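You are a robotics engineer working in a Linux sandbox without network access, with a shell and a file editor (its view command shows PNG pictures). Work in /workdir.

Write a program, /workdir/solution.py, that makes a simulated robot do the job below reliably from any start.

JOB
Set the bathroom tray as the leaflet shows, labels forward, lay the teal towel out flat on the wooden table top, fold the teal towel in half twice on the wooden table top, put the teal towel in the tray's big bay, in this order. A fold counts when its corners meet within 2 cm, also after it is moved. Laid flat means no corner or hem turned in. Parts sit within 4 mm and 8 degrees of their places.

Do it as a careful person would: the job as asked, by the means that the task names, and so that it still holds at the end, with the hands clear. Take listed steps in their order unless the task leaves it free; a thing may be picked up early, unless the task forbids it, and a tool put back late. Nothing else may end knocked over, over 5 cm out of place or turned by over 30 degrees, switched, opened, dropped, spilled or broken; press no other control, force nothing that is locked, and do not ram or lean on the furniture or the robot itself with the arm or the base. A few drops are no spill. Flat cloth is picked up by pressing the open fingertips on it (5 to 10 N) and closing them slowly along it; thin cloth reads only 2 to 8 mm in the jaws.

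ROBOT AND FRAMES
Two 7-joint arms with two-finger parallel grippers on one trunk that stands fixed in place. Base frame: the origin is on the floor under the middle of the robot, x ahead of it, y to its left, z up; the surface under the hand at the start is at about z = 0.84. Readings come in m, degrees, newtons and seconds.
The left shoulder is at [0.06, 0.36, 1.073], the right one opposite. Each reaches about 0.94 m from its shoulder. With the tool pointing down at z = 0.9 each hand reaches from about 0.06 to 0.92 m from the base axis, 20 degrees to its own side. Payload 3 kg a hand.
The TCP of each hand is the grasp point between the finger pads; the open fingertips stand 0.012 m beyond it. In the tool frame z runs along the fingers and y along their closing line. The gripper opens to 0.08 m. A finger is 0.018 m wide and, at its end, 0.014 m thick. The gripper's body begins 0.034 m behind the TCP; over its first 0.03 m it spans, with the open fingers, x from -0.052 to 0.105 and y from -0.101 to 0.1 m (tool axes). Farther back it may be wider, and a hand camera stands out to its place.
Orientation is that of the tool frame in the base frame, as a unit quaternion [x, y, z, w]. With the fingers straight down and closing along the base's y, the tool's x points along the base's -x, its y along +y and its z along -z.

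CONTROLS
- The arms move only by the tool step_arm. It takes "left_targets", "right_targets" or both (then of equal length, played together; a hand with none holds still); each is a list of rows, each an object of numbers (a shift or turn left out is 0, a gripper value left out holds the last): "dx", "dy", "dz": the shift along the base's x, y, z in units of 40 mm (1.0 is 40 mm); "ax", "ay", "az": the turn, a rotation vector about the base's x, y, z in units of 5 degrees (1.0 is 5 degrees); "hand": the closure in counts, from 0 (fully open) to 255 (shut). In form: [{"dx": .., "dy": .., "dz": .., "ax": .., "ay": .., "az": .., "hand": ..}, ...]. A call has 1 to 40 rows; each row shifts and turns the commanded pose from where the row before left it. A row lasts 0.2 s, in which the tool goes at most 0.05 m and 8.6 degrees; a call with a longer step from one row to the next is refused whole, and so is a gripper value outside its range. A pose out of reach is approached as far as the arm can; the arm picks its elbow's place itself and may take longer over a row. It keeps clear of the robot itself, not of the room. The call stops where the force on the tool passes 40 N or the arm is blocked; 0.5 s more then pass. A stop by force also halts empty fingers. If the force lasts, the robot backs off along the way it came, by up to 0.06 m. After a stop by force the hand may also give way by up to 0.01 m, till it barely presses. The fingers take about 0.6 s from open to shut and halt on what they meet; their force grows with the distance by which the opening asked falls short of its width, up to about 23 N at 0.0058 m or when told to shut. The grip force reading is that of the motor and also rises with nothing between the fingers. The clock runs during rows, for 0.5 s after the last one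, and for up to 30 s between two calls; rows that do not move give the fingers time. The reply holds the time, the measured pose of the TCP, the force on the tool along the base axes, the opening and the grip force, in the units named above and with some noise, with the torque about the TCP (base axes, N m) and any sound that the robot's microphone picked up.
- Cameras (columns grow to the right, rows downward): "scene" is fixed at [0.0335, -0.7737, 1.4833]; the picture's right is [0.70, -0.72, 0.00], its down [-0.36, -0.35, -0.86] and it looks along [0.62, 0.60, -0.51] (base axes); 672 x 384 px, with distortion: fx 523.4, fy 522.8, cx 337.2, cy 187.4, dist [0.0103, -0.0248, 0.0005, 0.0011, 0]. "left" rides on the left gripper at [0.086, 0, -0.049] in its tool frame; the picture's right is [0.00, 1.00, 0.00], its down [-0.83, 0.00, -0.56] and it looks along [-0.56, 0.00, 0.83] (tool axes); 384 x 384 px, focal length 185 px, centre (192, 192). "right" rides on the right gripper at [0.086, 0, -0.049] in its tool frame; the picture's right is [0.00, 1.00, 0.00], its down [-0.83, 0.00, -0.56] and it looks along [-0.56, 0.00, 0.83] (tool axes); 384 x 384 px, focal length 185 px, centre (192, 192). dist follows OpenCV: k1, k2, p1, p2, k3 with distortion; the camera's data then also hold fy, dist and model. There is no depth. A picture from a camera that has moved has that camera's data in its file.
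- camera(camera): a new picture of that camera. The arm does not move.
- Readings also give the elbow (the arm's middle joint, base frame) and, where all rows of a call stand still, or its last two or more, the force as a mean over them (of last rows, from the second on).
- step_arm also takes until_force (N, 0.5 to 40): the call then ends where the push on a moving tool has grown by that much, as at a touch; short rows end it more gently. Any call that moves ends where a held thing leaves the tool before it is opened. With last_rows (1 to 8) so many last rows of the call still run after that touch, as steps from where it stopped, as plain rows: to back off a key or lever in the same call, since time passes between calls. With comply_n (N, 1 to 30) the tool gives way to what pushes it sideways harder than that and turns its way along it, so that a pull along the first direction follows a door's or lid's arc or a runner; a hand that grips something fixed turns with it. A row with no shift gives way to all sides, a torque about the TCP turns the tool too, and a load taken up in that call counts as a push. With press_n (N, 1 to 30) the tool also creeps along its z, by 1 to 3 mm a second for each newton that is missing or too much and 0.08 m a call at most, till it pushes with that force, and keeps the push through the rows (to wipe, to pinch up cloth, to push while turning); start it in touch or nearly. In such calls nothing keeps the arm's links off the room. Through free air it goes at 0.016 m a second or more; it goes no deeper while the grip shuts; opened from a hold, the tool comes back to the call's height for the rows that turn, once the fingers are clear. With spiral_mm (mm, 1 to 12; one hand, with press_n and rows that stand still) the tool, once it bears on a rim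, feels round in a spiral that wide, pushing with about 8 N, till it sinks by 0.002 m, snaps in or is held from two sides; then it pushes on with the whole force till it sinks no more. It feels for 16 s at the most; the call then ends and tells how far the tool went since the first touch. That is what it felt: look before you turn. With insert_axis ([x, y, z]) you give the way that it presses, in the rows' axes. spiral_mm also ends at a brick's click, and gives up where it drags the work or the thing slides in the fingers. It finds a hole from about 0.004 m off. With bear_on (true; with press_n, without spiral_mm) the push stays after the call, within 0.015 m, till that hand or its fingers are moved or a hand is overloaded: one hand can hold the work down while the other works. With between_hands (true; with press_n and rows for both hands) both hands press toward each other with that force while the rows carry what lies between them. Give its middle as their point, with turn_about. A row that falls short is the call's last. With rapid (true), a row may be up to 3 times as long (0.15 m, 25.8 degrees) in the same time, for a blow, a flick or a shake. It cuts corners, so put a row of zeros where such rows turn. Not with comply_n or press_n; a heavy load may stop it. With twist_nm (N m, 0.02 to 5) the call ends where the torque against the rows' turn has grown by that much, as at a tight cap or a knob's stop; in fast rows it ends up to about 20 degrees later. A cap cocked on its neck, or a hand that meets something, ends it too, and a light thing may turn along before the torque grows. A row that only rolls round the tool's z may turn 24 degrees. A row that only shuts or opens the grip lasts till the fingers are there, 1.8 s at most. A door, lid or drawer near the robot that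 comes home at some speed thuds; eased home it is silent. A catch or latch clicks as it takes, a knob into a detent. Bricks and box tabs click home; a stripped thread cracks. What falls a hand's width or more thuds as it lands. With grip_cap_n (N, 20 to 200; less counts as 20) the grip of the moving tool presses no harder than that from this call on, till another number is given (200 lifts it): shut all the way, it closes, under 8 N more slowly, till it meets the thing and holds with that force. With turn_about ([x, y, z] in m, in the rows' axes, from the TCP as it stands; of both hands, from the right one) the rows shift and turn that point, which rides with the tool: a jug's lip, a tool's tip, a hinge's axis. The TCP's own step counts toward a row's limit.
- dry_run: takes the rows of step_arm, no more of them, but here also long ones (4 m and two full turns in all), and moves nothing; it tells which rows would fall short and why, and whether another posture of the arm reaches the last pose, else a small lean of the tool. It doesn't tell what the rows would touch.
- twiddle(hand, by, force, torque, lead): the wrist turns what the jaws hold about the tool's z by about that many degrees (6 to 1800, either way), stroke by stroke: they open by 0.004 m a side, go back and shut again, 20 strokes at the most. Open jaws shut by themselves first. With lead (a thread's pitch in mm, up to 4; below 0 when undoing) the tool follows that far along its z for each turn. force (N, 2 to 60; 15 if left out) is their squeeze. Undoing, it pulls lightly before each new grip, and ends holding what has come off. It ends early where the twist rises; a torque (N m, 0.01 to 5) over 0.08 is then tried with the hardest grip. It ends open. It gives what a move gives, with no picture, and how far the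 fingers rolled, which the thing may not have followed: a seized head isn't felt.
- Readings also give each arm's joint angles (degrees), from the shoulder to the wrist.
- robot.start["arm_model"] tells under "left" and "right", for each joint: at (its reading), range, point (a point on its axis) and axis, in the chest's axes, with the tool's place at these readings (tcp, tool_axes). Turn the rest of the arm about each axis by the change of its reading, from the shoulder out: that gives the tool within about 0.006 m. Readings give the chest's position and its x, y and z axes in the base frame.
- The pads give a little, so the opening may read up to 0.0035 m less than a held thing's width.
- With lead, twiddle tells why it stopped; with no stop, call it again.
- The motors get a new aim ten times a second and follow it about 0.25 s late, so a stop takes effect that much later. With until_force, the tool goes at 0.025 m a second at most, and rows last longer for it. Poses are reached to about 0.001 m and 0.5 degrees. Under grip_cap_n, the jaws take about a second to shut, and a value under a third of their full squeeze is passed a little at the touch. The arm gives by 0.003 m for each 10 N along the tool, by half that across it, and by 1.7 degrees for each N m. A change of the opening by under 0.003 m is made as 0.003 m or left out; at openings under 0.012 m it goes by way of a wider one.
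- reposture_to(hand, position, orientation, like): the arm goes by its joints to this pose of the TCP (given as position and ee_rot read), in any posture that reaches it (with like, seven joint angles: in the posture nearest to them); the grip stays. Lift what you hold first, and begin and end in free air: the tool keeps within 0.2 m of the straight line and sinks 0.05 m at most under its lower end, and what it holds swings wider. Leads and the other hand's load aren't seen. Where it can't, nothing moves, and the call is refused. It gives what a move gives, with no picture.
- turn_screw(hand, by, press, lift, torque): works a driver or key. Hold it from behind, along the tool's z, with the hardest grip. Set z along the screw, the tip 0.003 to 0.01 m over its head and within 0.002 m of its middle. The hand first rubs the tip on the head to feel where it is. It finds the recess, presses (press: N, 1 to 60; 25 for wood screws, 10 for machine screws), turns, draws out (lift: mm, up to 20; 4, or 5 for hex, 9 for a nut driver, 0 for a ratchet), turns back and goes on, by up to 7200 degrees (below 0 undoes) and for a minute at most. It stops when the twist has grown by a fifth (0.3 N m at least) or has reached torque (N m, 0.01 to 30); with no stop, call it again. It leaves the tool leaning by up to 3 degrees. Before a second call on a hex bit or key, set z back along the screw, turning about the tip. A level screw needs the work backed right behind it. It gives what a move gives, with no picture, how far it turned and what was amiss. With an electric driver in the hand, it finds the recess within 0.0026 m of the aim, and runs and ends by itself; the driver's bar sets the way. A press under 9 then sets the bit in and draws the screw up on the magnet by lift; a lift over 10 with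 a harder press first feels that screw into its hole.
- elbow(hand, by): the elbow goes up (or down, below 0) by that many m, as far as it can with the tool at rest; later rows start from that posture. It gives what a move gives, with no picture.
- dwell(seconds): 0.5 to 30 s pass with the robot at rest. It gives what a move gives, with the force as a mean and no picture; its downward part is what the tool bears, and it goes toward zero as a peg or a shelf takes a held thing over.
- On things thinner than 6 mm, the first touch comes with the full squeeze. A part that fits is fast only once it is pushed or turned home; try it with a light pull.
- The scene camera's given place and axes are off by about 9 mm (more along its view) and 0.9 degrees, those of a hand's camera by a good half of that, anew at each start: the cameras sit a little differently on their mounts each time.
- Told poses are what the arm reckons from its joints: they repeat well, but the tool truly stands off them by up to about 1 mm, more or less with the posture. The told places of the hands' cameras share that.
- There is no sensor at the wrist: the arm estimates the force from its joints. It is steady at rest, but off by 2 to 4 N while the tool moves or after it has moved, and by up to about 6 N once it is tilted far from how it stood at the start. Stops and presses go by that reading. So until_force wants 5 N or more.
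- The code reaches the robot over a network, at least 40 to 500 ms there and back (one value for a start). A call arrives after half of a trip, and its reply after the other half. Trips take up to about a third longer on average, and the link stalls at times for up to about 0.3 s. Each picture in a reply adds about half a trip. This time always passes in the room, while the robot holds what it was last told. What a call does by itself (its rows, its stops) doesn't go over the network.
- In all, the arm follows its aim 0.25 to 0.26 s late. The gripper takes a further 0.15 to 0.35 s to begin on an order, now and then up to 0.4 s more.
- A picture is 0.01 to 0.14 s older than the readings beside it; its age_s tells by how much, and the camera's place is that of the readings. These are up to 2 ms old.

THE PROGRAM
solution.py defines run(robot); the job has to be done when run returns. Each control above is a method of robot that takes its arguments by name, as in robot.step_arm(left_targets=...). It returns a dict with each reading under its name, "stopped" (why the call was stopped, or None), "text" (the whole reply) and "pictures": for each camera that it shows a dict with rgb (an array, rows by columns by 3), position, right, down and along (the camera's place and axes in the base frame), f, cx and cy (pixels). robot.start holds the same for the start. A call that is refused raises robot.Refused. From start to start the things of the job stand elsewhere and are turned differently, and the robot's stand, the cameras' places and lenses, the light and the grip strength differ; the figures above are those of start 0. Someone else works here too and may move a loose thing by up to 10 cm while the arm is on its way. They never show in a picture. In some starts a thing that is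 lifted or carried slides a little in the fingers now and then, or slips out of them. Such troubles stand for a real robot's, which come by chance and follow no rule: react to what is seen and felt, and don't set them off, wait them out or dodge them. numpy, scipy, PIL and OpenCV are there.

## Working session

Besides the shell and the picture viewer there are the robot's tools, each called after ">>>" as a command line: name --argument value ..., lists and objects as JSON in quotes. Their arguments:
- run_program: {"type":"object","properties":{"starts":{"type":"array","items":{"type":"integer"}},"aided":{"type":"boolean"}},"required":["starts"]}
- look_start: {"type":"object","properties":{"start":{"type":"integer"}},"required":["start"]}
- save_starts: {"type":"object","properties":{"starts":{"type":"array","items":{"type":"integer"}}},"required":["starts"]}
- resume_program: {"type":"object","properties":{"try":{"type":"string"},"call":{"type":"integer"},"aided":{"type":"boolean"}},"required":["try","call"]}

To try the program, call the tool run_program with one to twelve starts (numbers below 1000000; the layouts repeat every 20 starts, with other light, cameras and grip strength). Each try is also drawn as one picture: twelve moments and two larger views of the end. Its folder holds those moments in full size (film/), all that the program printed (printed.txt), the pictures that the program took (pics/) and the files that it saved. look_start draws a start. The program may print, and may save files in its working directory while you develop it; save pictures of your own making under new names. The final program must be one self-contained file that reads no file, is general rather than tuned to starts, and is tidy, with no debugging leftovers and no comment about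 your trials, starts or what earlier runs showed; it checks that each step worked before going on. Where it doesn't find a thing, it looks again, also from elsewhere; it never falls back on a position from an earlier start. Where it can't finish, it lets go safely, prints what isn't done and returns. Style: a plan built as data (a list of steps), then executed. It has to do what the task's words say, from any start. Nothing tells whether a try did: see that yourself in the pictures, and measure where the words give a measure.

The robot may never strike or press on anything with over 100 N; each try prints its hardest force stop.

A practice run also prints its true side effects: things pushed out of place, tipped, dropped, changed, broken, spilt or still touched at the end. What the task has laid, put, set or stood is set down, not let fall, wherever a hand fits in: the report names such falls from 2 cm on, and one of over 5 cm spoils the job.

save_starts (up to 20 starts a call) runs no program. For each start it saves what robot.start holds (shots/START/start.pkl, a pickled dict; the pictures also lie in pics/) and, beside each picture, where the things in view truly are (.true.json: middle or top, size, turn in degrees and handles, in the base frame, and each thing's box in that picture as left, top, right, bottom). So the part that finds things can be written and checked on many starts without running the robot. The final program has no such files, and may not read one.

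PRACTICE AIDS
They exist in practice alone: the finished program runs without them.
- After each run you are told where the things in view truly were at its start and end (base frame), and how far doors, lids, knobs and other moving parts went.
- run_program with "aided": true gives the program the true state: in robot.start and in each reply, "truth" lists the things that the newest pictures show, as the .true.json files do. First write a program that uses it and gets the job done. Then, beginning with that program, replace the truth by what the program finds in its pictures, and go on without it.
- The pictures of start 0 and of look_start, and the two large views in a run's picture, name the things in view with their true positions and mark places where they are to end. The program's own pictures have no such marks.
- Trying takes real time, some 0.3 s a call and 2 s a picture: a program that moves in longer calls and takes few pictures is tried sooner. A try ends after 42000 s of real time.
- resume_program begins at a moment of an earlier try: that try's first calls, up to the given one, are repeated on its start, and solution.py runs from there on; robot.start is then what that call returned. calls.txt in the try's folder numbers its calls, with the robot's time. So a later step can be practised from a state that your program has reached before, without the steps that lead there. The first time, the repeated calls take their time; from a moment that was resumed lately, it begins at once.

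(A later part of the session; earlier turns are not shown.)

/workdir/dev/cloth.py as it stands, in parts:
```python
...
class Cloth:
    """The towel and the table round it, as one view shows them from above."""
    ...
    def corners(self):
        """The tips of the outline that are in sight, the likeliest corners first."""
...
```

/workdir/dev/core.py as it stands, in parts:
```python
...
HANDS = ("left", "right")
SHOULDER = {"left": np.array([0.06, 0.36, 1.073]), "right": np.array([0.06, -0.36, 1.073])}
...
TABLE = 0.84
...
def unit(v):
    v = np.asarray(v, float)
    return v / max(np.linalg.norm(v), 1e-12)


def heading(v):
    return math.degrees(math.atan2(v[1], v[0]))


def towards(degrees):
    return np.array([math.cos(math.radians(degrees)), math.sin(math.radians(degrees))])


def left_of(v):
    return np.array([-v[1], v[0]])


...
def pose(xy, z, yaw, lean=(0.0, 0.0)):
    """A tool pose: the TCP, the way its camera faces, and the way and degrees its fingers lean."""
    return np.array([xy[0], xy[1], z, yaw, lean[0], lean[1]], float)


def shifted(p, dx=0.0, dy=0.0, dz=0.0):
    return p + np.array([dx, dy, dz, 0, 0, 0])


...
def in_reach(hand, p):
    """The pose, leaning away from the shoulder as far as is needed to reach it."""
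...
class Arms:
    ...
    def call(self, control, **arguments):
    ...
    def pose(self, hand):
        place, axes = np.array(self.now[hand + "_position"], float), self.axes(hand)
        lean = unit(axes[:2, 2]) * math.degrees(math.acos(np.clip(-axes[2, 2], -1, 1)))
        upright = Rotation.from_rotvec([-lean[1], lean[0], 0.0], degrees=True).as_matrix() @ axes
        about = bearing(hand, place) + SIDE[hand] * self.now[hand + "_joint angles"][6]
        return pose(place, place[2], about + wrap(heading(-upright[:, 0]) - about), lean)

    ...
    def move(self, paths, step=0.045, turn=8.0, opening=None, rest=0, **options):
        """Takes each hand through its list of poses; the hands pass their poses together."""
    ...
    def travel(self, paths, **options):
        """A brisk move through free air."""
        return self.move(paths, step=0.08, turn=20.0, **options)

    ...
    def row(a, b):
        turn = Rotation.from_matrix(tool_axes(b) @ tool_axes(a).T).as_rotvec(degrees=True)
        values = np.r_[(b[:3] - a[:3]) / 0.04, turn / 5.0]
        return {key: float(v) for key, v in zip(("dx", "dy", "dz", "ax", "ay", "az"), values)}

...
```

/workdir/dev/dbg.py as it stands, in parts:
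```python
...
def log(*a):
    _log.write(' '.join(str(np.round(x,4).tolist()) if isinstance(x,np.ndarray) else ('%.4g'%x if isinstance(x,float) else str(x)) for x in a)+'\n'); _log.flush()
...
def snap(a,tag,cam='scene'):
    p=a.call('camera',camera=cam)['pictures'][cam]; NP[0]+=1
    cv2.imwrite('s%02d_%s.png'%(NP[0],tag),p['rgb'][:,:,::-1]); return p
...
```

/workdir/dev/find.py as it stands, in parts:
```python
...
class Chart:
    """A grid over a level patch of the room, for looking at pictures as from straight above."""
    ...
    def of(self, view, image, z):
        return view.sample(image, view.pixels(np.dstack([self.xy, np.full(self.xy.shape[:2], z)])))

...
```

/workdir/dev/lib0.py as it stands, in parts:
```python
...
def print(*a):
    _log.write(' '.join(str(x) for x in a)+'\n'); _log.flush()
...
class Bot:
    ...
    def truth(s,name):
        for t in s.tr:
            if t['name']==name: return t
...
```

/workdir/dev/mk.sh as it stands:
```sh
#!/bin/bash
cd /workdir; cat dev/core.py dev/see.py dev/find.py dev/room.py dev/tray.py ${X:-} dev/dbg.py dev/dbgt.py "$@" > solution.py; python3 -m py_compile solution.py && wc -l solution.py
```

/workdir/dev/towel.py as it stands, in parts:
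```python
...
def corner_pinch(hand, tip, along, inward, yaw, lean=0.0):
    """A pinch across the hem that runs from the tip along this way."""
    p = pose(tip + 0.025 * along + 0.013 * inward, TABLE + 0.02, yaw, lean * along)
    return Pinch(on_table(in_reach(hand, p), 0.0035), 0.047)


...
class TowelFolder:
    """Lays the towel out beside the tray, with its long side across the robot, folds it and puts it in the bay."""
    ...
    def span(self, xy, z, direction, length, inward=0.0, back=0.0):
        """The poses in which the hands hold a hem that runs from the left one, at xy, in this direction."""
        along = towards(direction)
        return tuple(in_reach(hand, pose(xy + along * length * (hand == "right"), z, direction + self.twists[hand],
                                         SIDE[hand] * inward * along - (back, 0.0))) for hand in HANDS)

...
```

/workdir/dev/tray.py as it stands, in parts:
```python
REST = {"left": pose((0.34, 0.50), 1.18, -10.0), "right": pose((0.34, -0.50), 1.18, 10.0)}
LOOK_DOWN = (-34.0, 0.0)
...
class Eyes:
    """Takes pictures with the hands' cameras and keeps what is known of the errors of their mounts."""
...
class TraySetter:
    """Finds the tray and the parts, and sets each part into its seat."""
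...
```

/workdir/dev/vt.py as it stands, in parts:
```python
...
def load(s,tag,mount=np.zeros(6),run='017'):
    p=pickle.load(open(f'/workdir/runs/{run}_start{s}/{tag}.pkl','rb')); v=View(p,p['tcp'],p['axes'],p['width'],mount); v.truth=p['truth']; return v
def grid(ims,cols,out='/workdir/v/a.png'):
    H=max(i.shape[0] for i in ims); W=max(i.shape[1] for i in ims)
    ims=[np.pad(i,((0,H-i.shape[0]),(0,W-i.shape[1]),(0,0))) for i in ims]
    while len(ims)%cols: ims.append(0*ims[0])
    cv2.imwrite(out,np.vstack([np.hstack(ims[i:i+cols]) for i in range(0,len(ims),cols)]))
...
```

```bash
cd /workdir; cat > dev/t_cornerA.py <<'E'
exec(open('/workdir/dev/vt.py').read()); exec(open('/workdir/dev/cloth.py').read())
mm=lambda c:'('+' '.join('%d'%round(1000*x) for x in c)+')'
ims=[]
for s in (20,35,48):
  for tag,k in (('p009',2),('p010',3)):
    p=pickle.load(open(f'/workdir/runs/025_start{s}/{tag}.pkl','rb')); v=load(s,tag,p['mount'],'025'); C=np.array(v.truth['teal towel']['own_corners'])[:,:2]
    ch=Chart(C[k]-0.075,C[k]+0.075,0.00033); c=Cloth(v,Chart(C[k]-0.075,C[k]+0.075,0.001),TABLE+0.004)
    q=min(c.corners(),key=lambda q:np.linalg.norm(q.xy-C[k])); e=unit(C[3]-C[2]); n=left_of(e); ee=e*(1 if k==2 else -1)
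    print(s,tag,mm(q.xy-C[k]),'ahead %.0f behind %.0f chord %.0f'%(heading(q.ahead),heading(q.behind),heading(ee)))
    im=np.uint8(np.clip(np.nan_to_num(ch.of(v,v.rgb,TABLE+0.004))*1.3,0,255)[:,:,::-1]).copy()
    px=lambda xy:np.round(((np.array(xy)-ch.low)/ch.cell)[...,::-1]).astype(np.int32)
    for tip,d,w,col in ((C[k],.012,.045,(0,255,0)),(q.xy,.013,.047,(0,0,255))):
        m=tip+.025*ee+d*n
        for sg in (1,-1): cv2.polylines(im,[px([m+sg*n*a+ee*b for a,b in ((w/2,-.009),(w/2,.009),(w/2+.014,.009),(w/2+.014,-.009))])],True,col,1)
        cv2.circle(im,tuple(px(tip)),3,col,-1)
    cv2.polylines(im,[px(c.outline)],True,(255,255,255),1)
    ims.append(im[::-1,::-1])
grid(ims[::2]+ims[1::2],3)
E
python3 dev/t_cornerA.py
```

```text
20 p009 (-2 3) ahead -75 behind -5 chord -48
20 p010 (0 -3) ahead 59 behind 147 chord 132
35 p009 (1 4) ahead -77 behind -7 chord -48
35 p010 (1 -2) ahead 60 behind 147 chord 132
48 p009 (1 5) ahead -76 behind -7 chord -48
48 p010 (2 0) ahead 60 behind 148 chord 132
```

View /workdir/v/a.png

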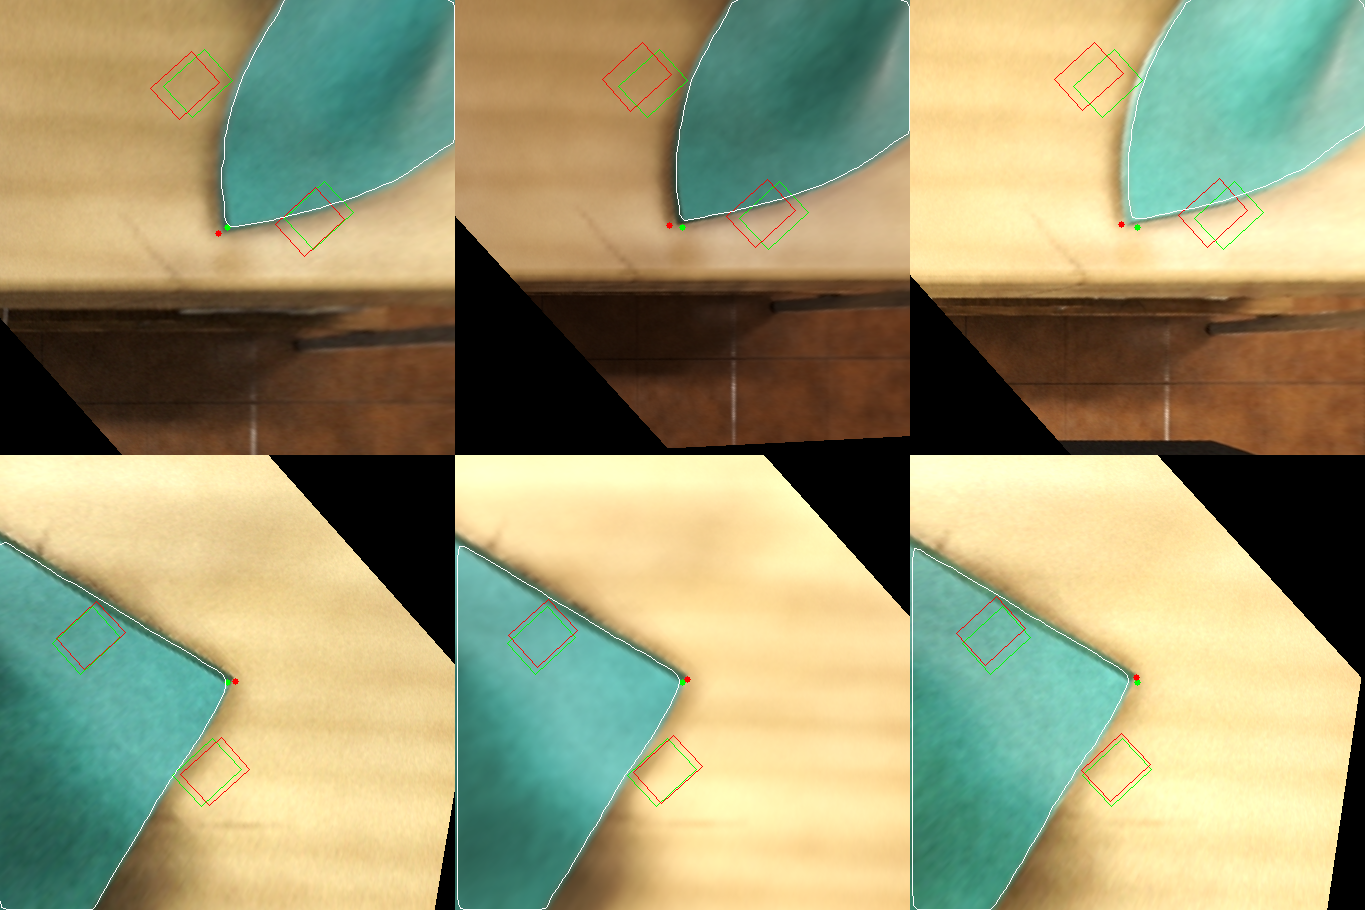

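```bash
cd /workdir; cat runs/025_start416/calls.txt | cut -c1-150 | tail -12; cat dev/e15.py dev/e16.py | head -40; ls runs | grep 014
```

```text
10 14.2 s camera
11 15.9 s step_arm
12 16.0 s camera
13 17.9 s step_arm
14 18.0 s camera
15 19.9 s step_arm
16 20.0 s camera
17 23.2 s step_arm
18 25.6 s step_arm
19 25.7 s camera
20 28.4 s step_arm
21 28.5 s camera
@guarded
def run(a):
    def st(tag,r=None): log(tag,a.pose('left'),np.array(a.now['left_joint angles']),np.array(a.now['left_elbow']),np.array(a.now['left_ft_force']),a.now['time'])
    st('start'); log(a.now['text'][:1500])
    yaw=15.0; at=pose(np.array([0.5817,0.2104])-0.004*towards(yaw),0.938,yaw,45*towards(yaw))
    a.move({'left':[backed(at,0.04),backed(at,0.028)]},step=0.03); st('b28'); log(a.now['text'][:1500])
    for d in (0.023,0.018,0.013,0.008,0.003):
        r=a.move({'left':backed(at,d)},step=0.0051); st('b%.3f'%d)
_sd=TraySetter.set_down
def trial(s,t,put):
    a=s.arms
    if s.is_on_strip(t.goal) and t.part in TEST:
        for off in ((3,0),(-2,3),(0,-4.5)):
            q=shifted(put,off[0]/1e3,off[1]/1e3)
            a.move({t.hand:shifted(q,dz=t.part.sink+0.005)},step=0.01); a.touch({t.hand:shifted(q,dz=-0.002)},6); s.landed(t,put,off)
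            a.feel(t.hand); s.landed(t,put,'feel'); s.eyes.look(t.hand); tr=TR['wooden bathroom tray']; log('    part',terr(t.part,t.goal),'tray',tr['centre'],tr['yaw'],'w',a.width(t.hand))
            a.move({t.hand:shifted(a.pose(t.hand),dz=put[2]+t.part.sink+0.006-a.pose(t.hand)[2])},step=0.01)
        a.move({t.hand:shifted(put,dz=t.part.sink+0.005)},step=0.01)
    _sd(s,t,put)
TraySetter.set_down=trial
PL={8:([ORANGE],[ORANGE]),28:([DISH],[DISH]),48:([MUG,COVER],[MUG,COVER]),68:([DISH,SOAP],[SOAP])}
todo,TEST=PL[START]
@guarded
def run(a):
    T=TraySetter(a,Eyes(a)); a.travel({'right':REST['right']}); T.busy='left'
    T.survey()
    for part in todo: T.set(part)
    log('END')
014_start0
014_start35
014_start48
014_start76
```

```bash
cd /workdir; cat > dev/e19.py <<'E'
def dry(a,tag,paths):
    rows={}
    for h,p in paths.items():
        p=[a.pose(h)]+list(np.atleast_2d(p)); rows[h+'_targets']=[a.row(x,y) for x,y in zip(p,p[1:])]
    try: r=a.robot.dry_run(**rows); log('  DRY',tag,r['text'][:420].replace('\n',' | '))
    except a.robot.Refused as e: log('  DRY',tag,'refused',e)
@guarded
def run(a):
    E=Eyes(a); T=TraySetter(a,E); W=TowelFolder(a,E,T); a.travel(REST); T.busy='right'
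    def st(tag): log(tag,*[x for h in HANDS for x in (mm(a.pose(h)[:3]),np.round(a.now[h+'_joint angles']).astype(int),mm(a.now[h+'_elbow']))])
    c=TR['teal towel']['centre']; T.tray=T.first_tray=np.r_[c[0]-.006,c[1]+.397,TABLE,0]; C=np.array(TR['teal towel']['own_corners'])[:,:2]
    W.front=f=C[2,0]-.015; st('rest')
    P={'left':corner_pinch('left',C[2]+.006*towards(-76),towards(-76),towards(14),-76,18),'right':corner_pinch('right',C[3],towards(147),towards(57),147,18)}
    up=lambda z:{h:in_reach(h,shifted(p.pose,dz=z)) for h,p in P.items()}
    dry(a,'from rest',{h:[up(.17)[h],up(.06)[h],up(0)[h]] for h in HANDS})
    a.travel({"left": pose((f + 0.07, W.side + 0.28), 1.18, -30.0), "right": in_reach("right", pose((f+.29,W.side-.24), 1.16, 0.0, LOOK_DOWN))},rest=1); st('look')
    dry(a,'from look',{h:[up(.17)[h],up(.06)[h],up(0)[h]] for h in HANDS})
    a.travel({'right':[up(.17)['right'],up(.06)['right']]}); st('right over')
    dry(a,'left after',{'left':[up(.17)['left'],up(.06)['left'],up(0)['left']]})
    if START%20==16:
        a.call('elbow',hand='right',by=-0.06); st('elbow')
        dry(a,'left after elbow',{'left':[up(.17)['left'],up(.06)['left'],up(0)['left']]})
    try: a.travel({'left':[up(.17)['left'],up(.06)['left']]})
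    except Setback as e: log(e)
    st('both over'); snap(a,'over')
    W.twists={"left": 0.0, "right": 180.0}
    y = W.side - 0.07; far = min(f + 0.36, SHOULDER["left"][0] + math.sqrt(0.83 ** 2 - (y - SHOULDER["left"][1]) ** 2))
    S=[W.span(np.array([far-b,y]),TABLE+z,d,.24,15.) for b,z,d in ((.12,.44,-75),(0,.43,-88),(.3,.25,-88))]
    a.move(dict(zip(HANDS,zip(*S)))); st('dragged')
    W.twists={"left": -90.0, "right": 0.0}
    a.travel(dict(zip(HANDS,W.span(np.array([.36,W.side-.06]),1.18,-90,.3)))); st('turning')
    for x in (f+.005,f+.03):
        for back in (0,10,20,30):
            S=[W.span(np.array([x,W.side-.06]),z,-90,L,back=back) for z,L in ((1.18,.3),(1.18,.38),(1.12,.37))]
            dry(a,'hang %.3f back %d'%(x,back),dict(zip(HANDS,zip(*S))))
E
X="dev/cloth.py dev/towel.py" dev/mk.sh dev/e19.py && python3 dev/mock.py 16; tail -3 /tmp/m_start16/log.txt
```

```text
1794 solution.py
mock ok, sim time 15
  DRY hang 0.304 back 10 
  DRY hang 0.304 back 20 
  DRY hang 0.304 back 30 
```

>>> run_program --starts '[16,8,7,15]' --aided true

```text
start 16: the program ran to its end; ended at 30 s after 20 calls; force stops 0; side effects: none; picture: runs/026_start16/film.png
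truly, at the start (base frame, m): shampoo refill middle [0.54, -0.145, 0.894], turned -60.0 degrees; shower gel refill middle [0.521, -0.028, 0.894], turned 88.0 degrees; body lotion refill middle [0.54, -0.088, 0.894], turned -70.0 degrees; tooth mug middle [0.45, -0.04, 0.887], turned -90.0 degrees; china soap dish middle [0.455, -0.132, 0.856], turned -10.0 degrees; lemon soap middle [0.367, -0.055, 0.856], turned -102.0 degrees; mug cover middle [0.365, -0.14, 0.854], turned -90.0 degrees; teal towel middle [0.461, -0.437, 0.86], its own corners [[0.541, -0.348, 0.843], [0.467, -0.422, 0.843], [0.289, -0.402, 0.843], [0.469, -0.599, 0.843]], 35% lying open; wooden table top top [0.695, -0.45, 0.84], turned -90.0 degrees; tray's big bay top [0.455, -0.086, 0.846], turned -90.0 degrees; small cream tub middle [0.422, 0.451, 0.902], turned -90.0 degrees; yellow t-shirt middle [0.418, 0.257, 0.89], its own corners (two of the hem, then the upper outer ends) [[0.41, 0.337, 0.858], [0.421, 0.265, 0.857], [0.32, 0.208, 0.857], [0.494, 0.312, 0.857]], the middle of its top edge [0.394, 0.17, 0.864], 20% lying open; small blue tub middle [0.409, 0.261, 0.894], turned -90.0 degrees; face towel middle [0.72, 0.23, 1.039], its own corners [[0.852, 0.164, 1.037], [0.851, 0.169, 1.042], [0.59, 0.17, 1.043], [0.591, 0.166, 1.037]], 52% lying open; laundry scale pan middle [0.72, 0.23, 1.035], slid to 0.0003 (shut 0.0, open 0.03); bathroom tray leaflet middle [0.795, -0.575, 0.973], turned -90.0 degrees
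truly, at the end (base frame, m): shampoo refill middle [0.54, -0.145, 0.894], turned -60.0 degrees; shower gel refill middle [0.521, -0.028, 0.894], turned 88.0 degrees; body lotion refill middle [0.54, -0.088, 0.894], turned -70.0 degrees; tooth mug middle [0.45, -0.04, 0.887], turned -90.0 degrees; china soap dish middle [0.455, -0.132, 0.856], turned -10.0 degrees; lemon soap middle [0.367, -0.055, 0.856], turned -102.0 degrees; mug cover middle [0.365, -0.14, 0.854], turned -90.0 degrees; teal towel middle [0.461, -0.437, 0.86], its own corners [[0.541, -0.348, 0.843], [0.467, -0.422, 0.843], [0.289, -0.402, 0.843], [0.469, -0.599, 0.843]], 35% lying open; wooden table top top [0.695, -0.45, 0.84], turned -90.0 degrees; tray's big bay top [0.455, -0.086, 0.846], turned -90.0 degrees; wooden bathroom tray middle [0.455, -0.04, 0.855], turned -90.0 degrees
truly, parts that move: laundry scale pan slides from 0 (shut) to 30 (open) mm: 0.3 at the start, 0.3 to 0.3 on the way, 0.3 at the end

start 8: the program ran to its end; ended at 23 s after 18 calls; force stops 0; side effects: none; picture: runs/026_start8/film.png
truly, at the start (base frame, m): shampoo refill middle [0.54, -0.045, 0.894], turned -60.0 degrees; shower gel refill middle [0.514, 0.067, 0.894], turned 22.0 degrees; body lotion refill middle [0.54, 0.012, 0.894], turned -70.0 degrees; tooth mug middle [0.45, 0.06, 0.887], turned -90.0 degrees; china soap dish middle [0.455, -0.032, 0.856], turned -10.0 degrees; lemon soap middle [0.367, 0.045, 0.856], turned -102.0 degrees; mug cover middle [0.365, -0.04, 0.854], turned -90.0 degrees; teal towel middle [0.461, -0.337, 0.86], its own corners [[0.541, -0.248, 0.843], [0.467, -0.322, 0.843], [0.289, -0.302, 0.843], [0.469, -0.499, 0.843]], 35%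 lying open; wooden table top top [0.695, -0.35, 0.84], turned -90.0 degrees; tray's big bay top [0.455, 0.014, 0.846], turned -90.0 degrees; wooden bathroom tray middle [0.455, 0.06, 0.855], turned -90.0 degrees; yellow t-shirt middle [0.418, 0.357, 0.89], its own corners (two of the hem, then the upper outer ends) [[0.41, 0.437, 0.858], [0.421, 0.365, 0.857], [0.32, 0.308, 0.857], [0.494, 0.412, 0.857]], the middle of its top edge [0.394, 0.27, 0.864], 20% lying open; small blue tub middle [0.409, 0.361, 0.894], turned -90.0 degrees
truly, at the end (base frame, m): shampoo refill middle [0.54, -0.045, 0.894], turned -60.0 degrees; shower gel refill middle [0.514, 0.067, 0.894], turned 22.0 degrees; body lotion refill middle [0.54, 0.012, 0.894], turned -70.0 degrees; tooth mug middle [0.45, 0.06, 0.887], turned -90.0 degrees; china soap dish middle [0.455, -0.032, 0.856], turned -10.0 degrees; lemon soap middle [0.367, 0.045, 0.856], turned -102.0 degrees; mug cover middle [0.365, -0.04, 0.854], turned -90.0 degrees; teal towel middle [0.461, -0.337, 0.86], its own corners [[0.541, -0.248, 0.843], [0.467, -0.322, 0.843], [0.289, -0.302, 0.843], [0.469, -0.499, 0.843]], 35% lying open; wooden table top top [0.695, -0.35, 0.84], turned -90.0 degrees; tray's big bay top [0.455, 0.014, 0.846], turned -90.0 degrees; wooden bathroom tray middle [0.455, 0.06, 0.855], turned -90.0 degrees
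truly, parts that move: laundry scale pan slides from 0 (shut) to 30 (open) mm: 0.3 at the start, 0.3 to 0.3 on the way, 0.3 at the end; stud press lever turns from 0 (shut) to 38 (open) degrees: -0 at the start, -0 to -0 on the way, -0 at the end

start 7: the program ran to its end; ended at 26 s after 18 calls; force stops 0; side effects: none; picture: runs/026_start7/film.png
truly, at the start (base frame, m): shampoo refill middle [0.629, -0.134, 0.894], turned -60.0 degrees; shower gel refill middle [0.645, -0.051, 0.894], turned 66.0 degrees; body lotion refill middle [0.516, -0.208, 0.888], turned -154.0 degrees; tooth mug middle [0.55, -0.04, 0.887], turned -90.0 degrees; china soap dish middle [0.555, -0.132, 0.856], turned -10.0 degrees; lemon soap middle [0.467, -0.055, 0.856], turned -102.0 degrees; mug cover middle [0.465, -0.14, 0.854], turned -90.0 degrees; teal towel middle [0.561, -0.437, 0.86], its own corners [[0.641, -0.348, 0.843], [0.567, -0.422, 0.843], [0.389, -0.402, 0.843], [0.569, -0.599, 0.843]], 35% lying open; wooden table top top [0.795, -0.45, 0.84], turned -90.0 degrees; tray's big bay top [0.555, -0.086, 0.846], turned -90.0 degrees; wooden bathroom tray middle [0.555, -0.04, 0.855], turned -90.0 degrees; yellow t-shirt middle [0.518, 0.257, 0.89], its own corners (two of the hem, then the upper outer ends) [[0.51, 0.337, 0.858], [0.521, 0.266, 0.857], [0.42, 0.208, 0.857], [0.594, 0.312, 0.857]], the middle of its top edge [0.494, 0.17, 0.864], 20% lying open; stud press lever middle [0.906, -0.09, 1.162], turned to -0.0 degrees (shut 0.0, open 38.0); small blue tub middle [0.509, 0.261, 0.894], turned -90.0 degrees; press stud middle [0.83, -0.075, 0.842], turned 90.0 degrees; face towel middle [0.82, 0.23, 1.039], its own corners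 [[0.952, 0.164, 1.037], [0.951, 0.169, 1.042], [0.69, 0.17, 1.043], [0.691, 0.166, 1.037]], 52% lying open
truly, at the end (base frame, m): shampoo refill middle [0.629, -0.134, 0.894], turned -60.0 degrees; shower gel refill middle [0.645, -0.051, 0.894], turned 66.0 degrees; body lotion refill middle [0.516, -0.208, 0.888], turned -154.0 degrees; tooth mug middle [0.55, -0.04, 0.887], turned -90.0 degrees; china soap dish middle [0.555, -0.132, 0.856], turned -10.0 degrees; lemon soap middle [0.467, -0.055, 0.856], turned -102.0 degrees; mug cover middle [0.465, -0.14, 0.854], turned -90.0 degrees; teal towel middle [0.561, -0.437, 0.86], its own corners [[0.641, -0.348, 0.843], [0.567, -0.422, 0.843], [0.389, -0.402, 0.843], [0.569, -0.599, 0.843]], 35% lying open; wooden table top top [0.795, -0.45, 0.84], turned -90.0 degrees; tray's big bay top [0.555, -0.086, 0.846], turned -90.0 degrees
truly, parts that move: stud press lever turns from 0 (shut) to 38 (open) degrees: -0 at the start, -0 to -0 on the way, -0 at the end

start 15: the program ran to its end; ended at 27 s after 18 calls; force stops 0; side effects: none; picture: runs/026_start15/film.png
truly, at the start (base frame, m): shampoo refill middle [0.59, -0.045, 0.894], turned -60.0 degrees; shower gel refill middle [0.568, 0.093, 0.894], turned -89.0 degrees; body lotion refill middle [0.59, 0.012, 0.894], turned -70.0 degrees; tooth mug middle [0.5, 0.06, 0.887], turned -90.0 degrees; china soap dish middle [0.505, -0.032, 0.856], turned -10.0 degrees; lemon soap middle [0.417, 0.045, 0.856], turned -102.0 degrees; mug cover middle [0.415, -0.04, 0.854], turned -90.0 degrees; teal towel middle [0.511, -0.337, 0.86], its own corners [[0.591, -0.248, 0.843], [0.517, -0.322, 0.843], [0.339, -0.302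, 0.843], [0.519, -0.499, 0.843]], 35% lying open; wooden table top top [0.745, -0.35, 0.84], turned -90.0 degrees; tray's big bay top [0.505, 0.014, 0.846], turned -90.0 degrees; wooden bathroom tray middle [0.505, 0.06, 0.855], turned -90.0 degrees; stud press lever middle [0.856, 0.01, 1.162], turned to -0.0 degrees (shut 0.0, open 38.0); yellow t-shirt middle [0.468, 0.357, 0.89], its own corners (two of the hem, then the upper outer ends) [[0.46, 0.437, 0.858], [0.471, 0.365, 0.857], [0.37, 0.308, 0.857], [0.544, 0.412, 0.857]], the middle of its top edge [0.444, 0.269, 0.864], 20% lying open; small blue tub middle [0.459, 0.361, 0.894], turned -90.0 degrees; face towel middle [0.77, 0.33, 1.039], its own corners [[0.902, 0.263, 1.037], [0.901, 0.268, 1.042], [0.64, 0.27, 1.043], [0.641, 0.266, 1.037]], 52% lying open; laundry scale pan middle [0.77, 0.33, 1.035], slid to 0.0003 (shut 0.0, open 0.03)
truly, at the end (base frame, m): shampoo refill middle [0.59, -0.045, 0.894], turned -60.0 degrees; shower gel refill middle [0.568, 0.093, 0.894], turned -89.0 degrees; body lotion refill middle [0.59, 0.012, 0.894], turned -70.0 degrees; tooth mug middle [0.5, 0.06, 0.887], turned -90.0 degrees; china soap dish middle [0.505, -0.032, 0.856], turned -10.0 degrees; lemon soap middle [0.417, 0.045, 0.856], turned -102.0 degrees; mug cover middle [0.415, -0.04, 0.854], turned -90.0 degrees; teal towel middle [0.511, -0.337, 0.86], its own corners [[0.591, -0.248, 0.843], [0.517, -0.322, 0.843], [0.339, -0.302, 0.843], [0.519, -0.499, 0.843]], 35% lying open; wooden table top top [0.745, -0.35, 0.84], turned -90.0 degrees; tray's big bay top [0.505, 0.014, 0.846], turned -90.0 degrees; wooden bathroom tray middle [0.505, 0.06, 0.855], turned -90.0 degrees
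truly, parts that move: stud press lever turns from 0 (shut) to 38 (open) degrees: -0 at the start, -0 to -0 on the way, -0 at the end; laundry scale pan slides from 0 (shut) to 30 (open) mm: 0.3 at the start, 0.3 to 0.3 on the way, 0.3 at the end
```

```bash
cd /workdir; grep -v JOINTS runs/026_start16/log.txt | cut -c1-330; echo; grep -v JOINTS runs/026_start8/log.txt | grep -E "DRY|turning|SETB" | cut -c1-260
```

```text
rest (342 500 1180) [-16, -46, -8, 142, -6, 83, -30] (-105 325 1353) (340 -500 1180) [-17, -46, -7, 142, -5, 83, -31] (-104 -319 1352)
  DRY from rest every row is in reach
look (343 89 1180) [3, -37, 31, 132, 19, 81, -4] (-76 324 1368) (564 -430 1160) [-11, 14, 6, 85, -5, 115, -6] (216 -382 1359)
  DRY from look left hand would fall short: row 2 (row 2: the arm would meet the other arm; short by 0.043 m and 0.0 degrees; another posture of the arm reaches the last pose)
right over (343 89 1181) [3, -37, 31, 132, 18, 82, -4] (-76 324 1368) (455 -575 918) [-25, 6, -4, 133, 2, 59, -178] (162 -414 1379)
  DRY left after left hand would fall short: row 2 (row 2: the arm would meet the other arm; short by 0.06 m and 0.0 degrees; another posture of the arm reaches the last pose)
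elbow (342 89 1181) [3, -37, 31, 132, 18, 82, -4] (-76 324 1368) (455 -575 918) [-108, 38, 82, 131, -37, 69, -148] (74 -578 1316)
  DRY left after elbow left hand would fall short: row 2, 3 (row 2: the arm would meet the other arm; short by 0.086 m and 0.0 degrees; another posture of the arm reaches the last pose)
   NOTE ['left hand out of reach, approached as far as the arm can: row 8 (row 8: the arm would meet the other arm; short by 0.032 m and 0.0 degrees)'] w 0.0799 0.0799
both over (309 -428 1004) [49, 56, 42, 60, -38, 58, 11] (213 102 1202) (455 -574 918) [-108, 38, 82, 131, -36, 69, -148] (74 -578 1316)
dragged (313 -260 1090) [6, 32, 71, 101, -32, 56, -2] (238 261 1328) (321 -499 1090) [-80, -52, 36, 150, 34, 92, -156] (72 -146 1320)
   NOTE ['left hand out of reach, approached as far as the arm can: row 3 (row 3: the arm would meet the other arm; short by 0.007 m and 7.0 degrees)'] w 0.0799 0.0799
turning (322 -258 1110) [8, 75, 106, 91, -77, 93, -6] (346 242 1178) (332 -515 1117) [-88, -55, 40, 145, 35, 94, -104] (105 -134 1305)
  DRY hang 0.279 back 0 left hand would fall short: row 1 (row 1: the arm would meet the other arm; short by 0.075 m and 66.0 degrees; no clear posture reaches the last pose from here; it does with the tool turned by [-11.0, 11.0, 0.0] degrees about the base axes)
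  DRY hang 0.279 back 10 every row is in reach
  DRY hang 0.279 back 20 every row is in reach
  DRY hang 0.279 back 30 every row is in reach
  DRY hang 0.304 back 0 left hand would fall short: row 1 (row 1: the arm would meet the other arm; short by 0.066 m and 65.0 degrees; no clear posture reaches the last pose from here; it does with the tool turned by [-11.0, 11.0, 0.0] degrees about the base axes)
  DRY hang 0.304 back 10 every row is in reach
  DRY hang 0.304 back 20 every row is in reach
  DRY hang 0.304 back 30 every row is in reach

  DRY from rest every row is in reach
  DRY from look every row is in reach
  DRY left after every row is in reach
turning (361 -150 1180) [47, 6, 13, 96, -1, 79, -120] (122 266 1379) (360 -450 1180) [-56, -52, 26, 142, 21, 88, 51] (-26 -170 1324)
  DRY hang 0.279 back 0 every row is in reach
  DRY hang 0.279 back 10 every row is in reach
  DRY hang 0.279 back 20 every row is in reach
  DRY hang 0.279 back 30 every row is in reach
  DRY hang 0.304 back 0 every row is in reach
  DRY hang 0.304 back 10 every row is in reach
  DRY hang 0.304 back 20 every row is in reach
  DRY hang 0.304 back 30 every row is in reach
```

```bash
cd /workdir; for s in 7 15; do grep -v JOINTS runs/026_start$s/log.txt | grep -v "hang.*every" | cut -c1-300; echo; done; grep -E "both over|dragged" runs/026_start8/log.txt
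```

```text
rest (340 500 1180) [12, -52, -26, 142, -20, 88, -14] (-131 436 1327) (340 -500 1180) [-24, -46, -2, 143, -2, 83, -35] (-95 -296 1353)
  DRY from rest every row is in reach
look (444 90 1180) [34, -17, 2, 121, 0, 76, 5] (49 365 1399) (664 -430 1160) [-12, 37, 12, 50, -9, 123, -3] (311 -395 1279)
  DRY from look every row is in reach
right over (444 90 1180) [34, -17, 2, 121, 0, 76, 5] (48 365 1399) (555 -574 917) [-47, 21, 24, 114, -6, 65, -167] (211 -472 1340)
  DRY left after every row is in reach
both over (410 -429 920) [59, 62, 12, 52, -9, 44, -8] (207 79 1150) (555 -574 917) [-47, 21, 24, 114, -6, 65, -167] (211 -471 1340)
dragged (313 -260 1088) [45, 14, 23, 103, -1, 50, -20] (143 229 1360) (322 -500 1090) [-50, -42, 12, 152, 19, 81, -138] (-25 -231 1361)
turning (359 -250 1179) [18, 54, 89, 66, -56, 102, -91] (278 201 1258) (359 -550 1180) [-85, -50, 37, 136, 27, 88, 29] (91 -156 1326)

rest (341 500 1180) [14, -52, -27, 141, -21, 88, -13] (-131 445 1324) (340 -500 1180) [-10, -46, -12, 142, -8, 83, -27] (-114 -346 1349)
  DRY from rest every row is in reach
look (394 190 1180) [34, -34, -5, 135, -3, 79, 0] (-26 426 1381) (614 -330 1160) [0, 25, 3, 68, 1, 120, 4] (269 -355 1324)
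  DRY from look every row is in reach
right over (394 190 1179) [34, -34, -5, 135, -3, 79, 0] (-26 426 1381) (504 -475 916) [-18, 7, 2, 132, 6, 58, -167] (177 -395 1376)
  DRY left after every row is in reach
both over (358 -329 918) [57, 38, 10, 93, -6, 32, -7] (187 134 1272) (505 -474 917) [-18, 7, 2, 132, 6, 58, -167] (177 -395 1376)
dragged (386 -160 1090) [39, 4, 17, 114, 9, 49, -37] (124 276 1382) (393 -401 1090) [-16, -37, 1, 150, 16, 72, -113] (-59 -325 1375)
turning (359 -150 1179) [39, 5, 22, 96, -2, 78, -119] (123 270 1380) (359 -450 1180) [-65, -56, 32, 141, 26, 91, 44] (4 -140 1308)

both over (309 -330 918) [65, 35, 5, 98, -2, 30, -5] (157 132 1286) (455 -474 918) [-1, 0, -17, 141, 5, 57, -168] (140 -385 1389)
dragged (333 -159 1090) [49, -1, 12, 120, 10, 47, -33] (98 291 1390) (342 -400 1090) [-4, -49, -12, 157, 6, 74, -105] (-126 -364 1342)
```

```bash
cd /workdir; ls runs/026_start16; python3 -c "
import cv2,numpy as np
a=cv2.imread('runs/026_start16/s01_over.png'); b=cv2.imread('runs/026_start16/film.png'); print(b.shape); cv2.imwrite('v/a.png',b)"
```

```text
calls.txt
film
film.png
log.txt
pics
printed.txt
s01_over.png
solution.py
(1000, 1280, 3)
```

View /workdir/v/a.png

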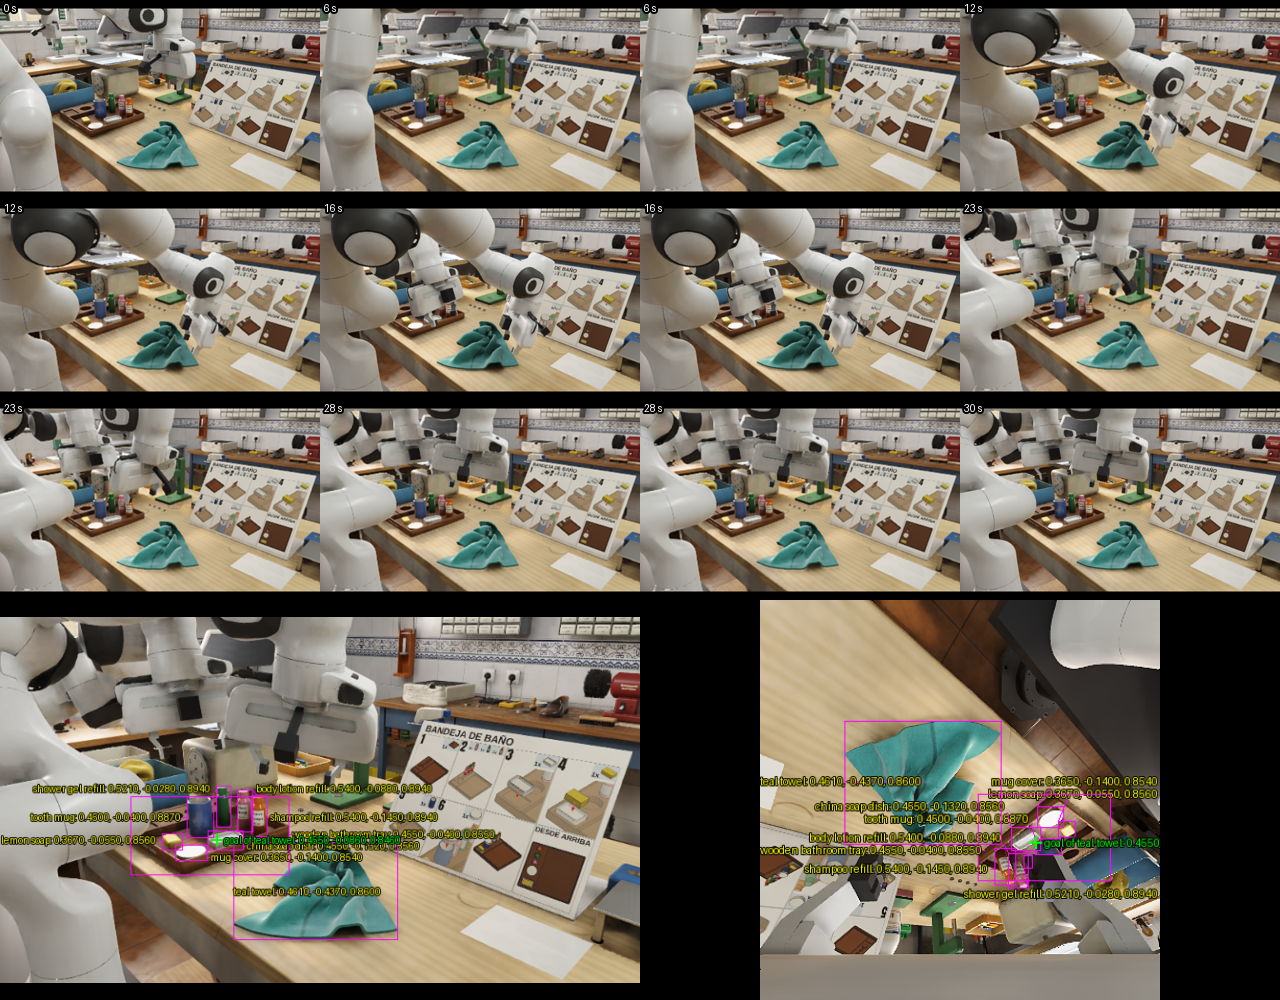

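```bash
cd /workdir; python3 - <<'E'
import json
o=[]
for L in range(20):
    T={}
    for c in ['scene','right','left']:
        for t in json.load(open(f'shots/{L}/pics/000_{c}.true.json'))['things']: T[t['name']]=t
    A=T['teal towel']['own_corners'][2]; o.append('%d:(%.0f,%.0f)'%(L,(A[0]-.389)*100,(A[1]+.252)*100))
print(' '.join(o))
E
```

```text
0:(0,0) 1:(-10,-10) 2:(-10,-10) 3:(-5,-10) 4:(-5,-10) 5:(-5,-5) 6:(-5,-5) 7:(0,-15) 8:(-10,-5) 9:(0,-5) 10:(-5,5) 11:(-5,-10) 12:(-5,-10) 13:(-5,-5) 14:(-10,0) 15:(-5,-5) 16:(-10,-15) 17:(0,0) 18:(-5,5) 19:(0,0)
```

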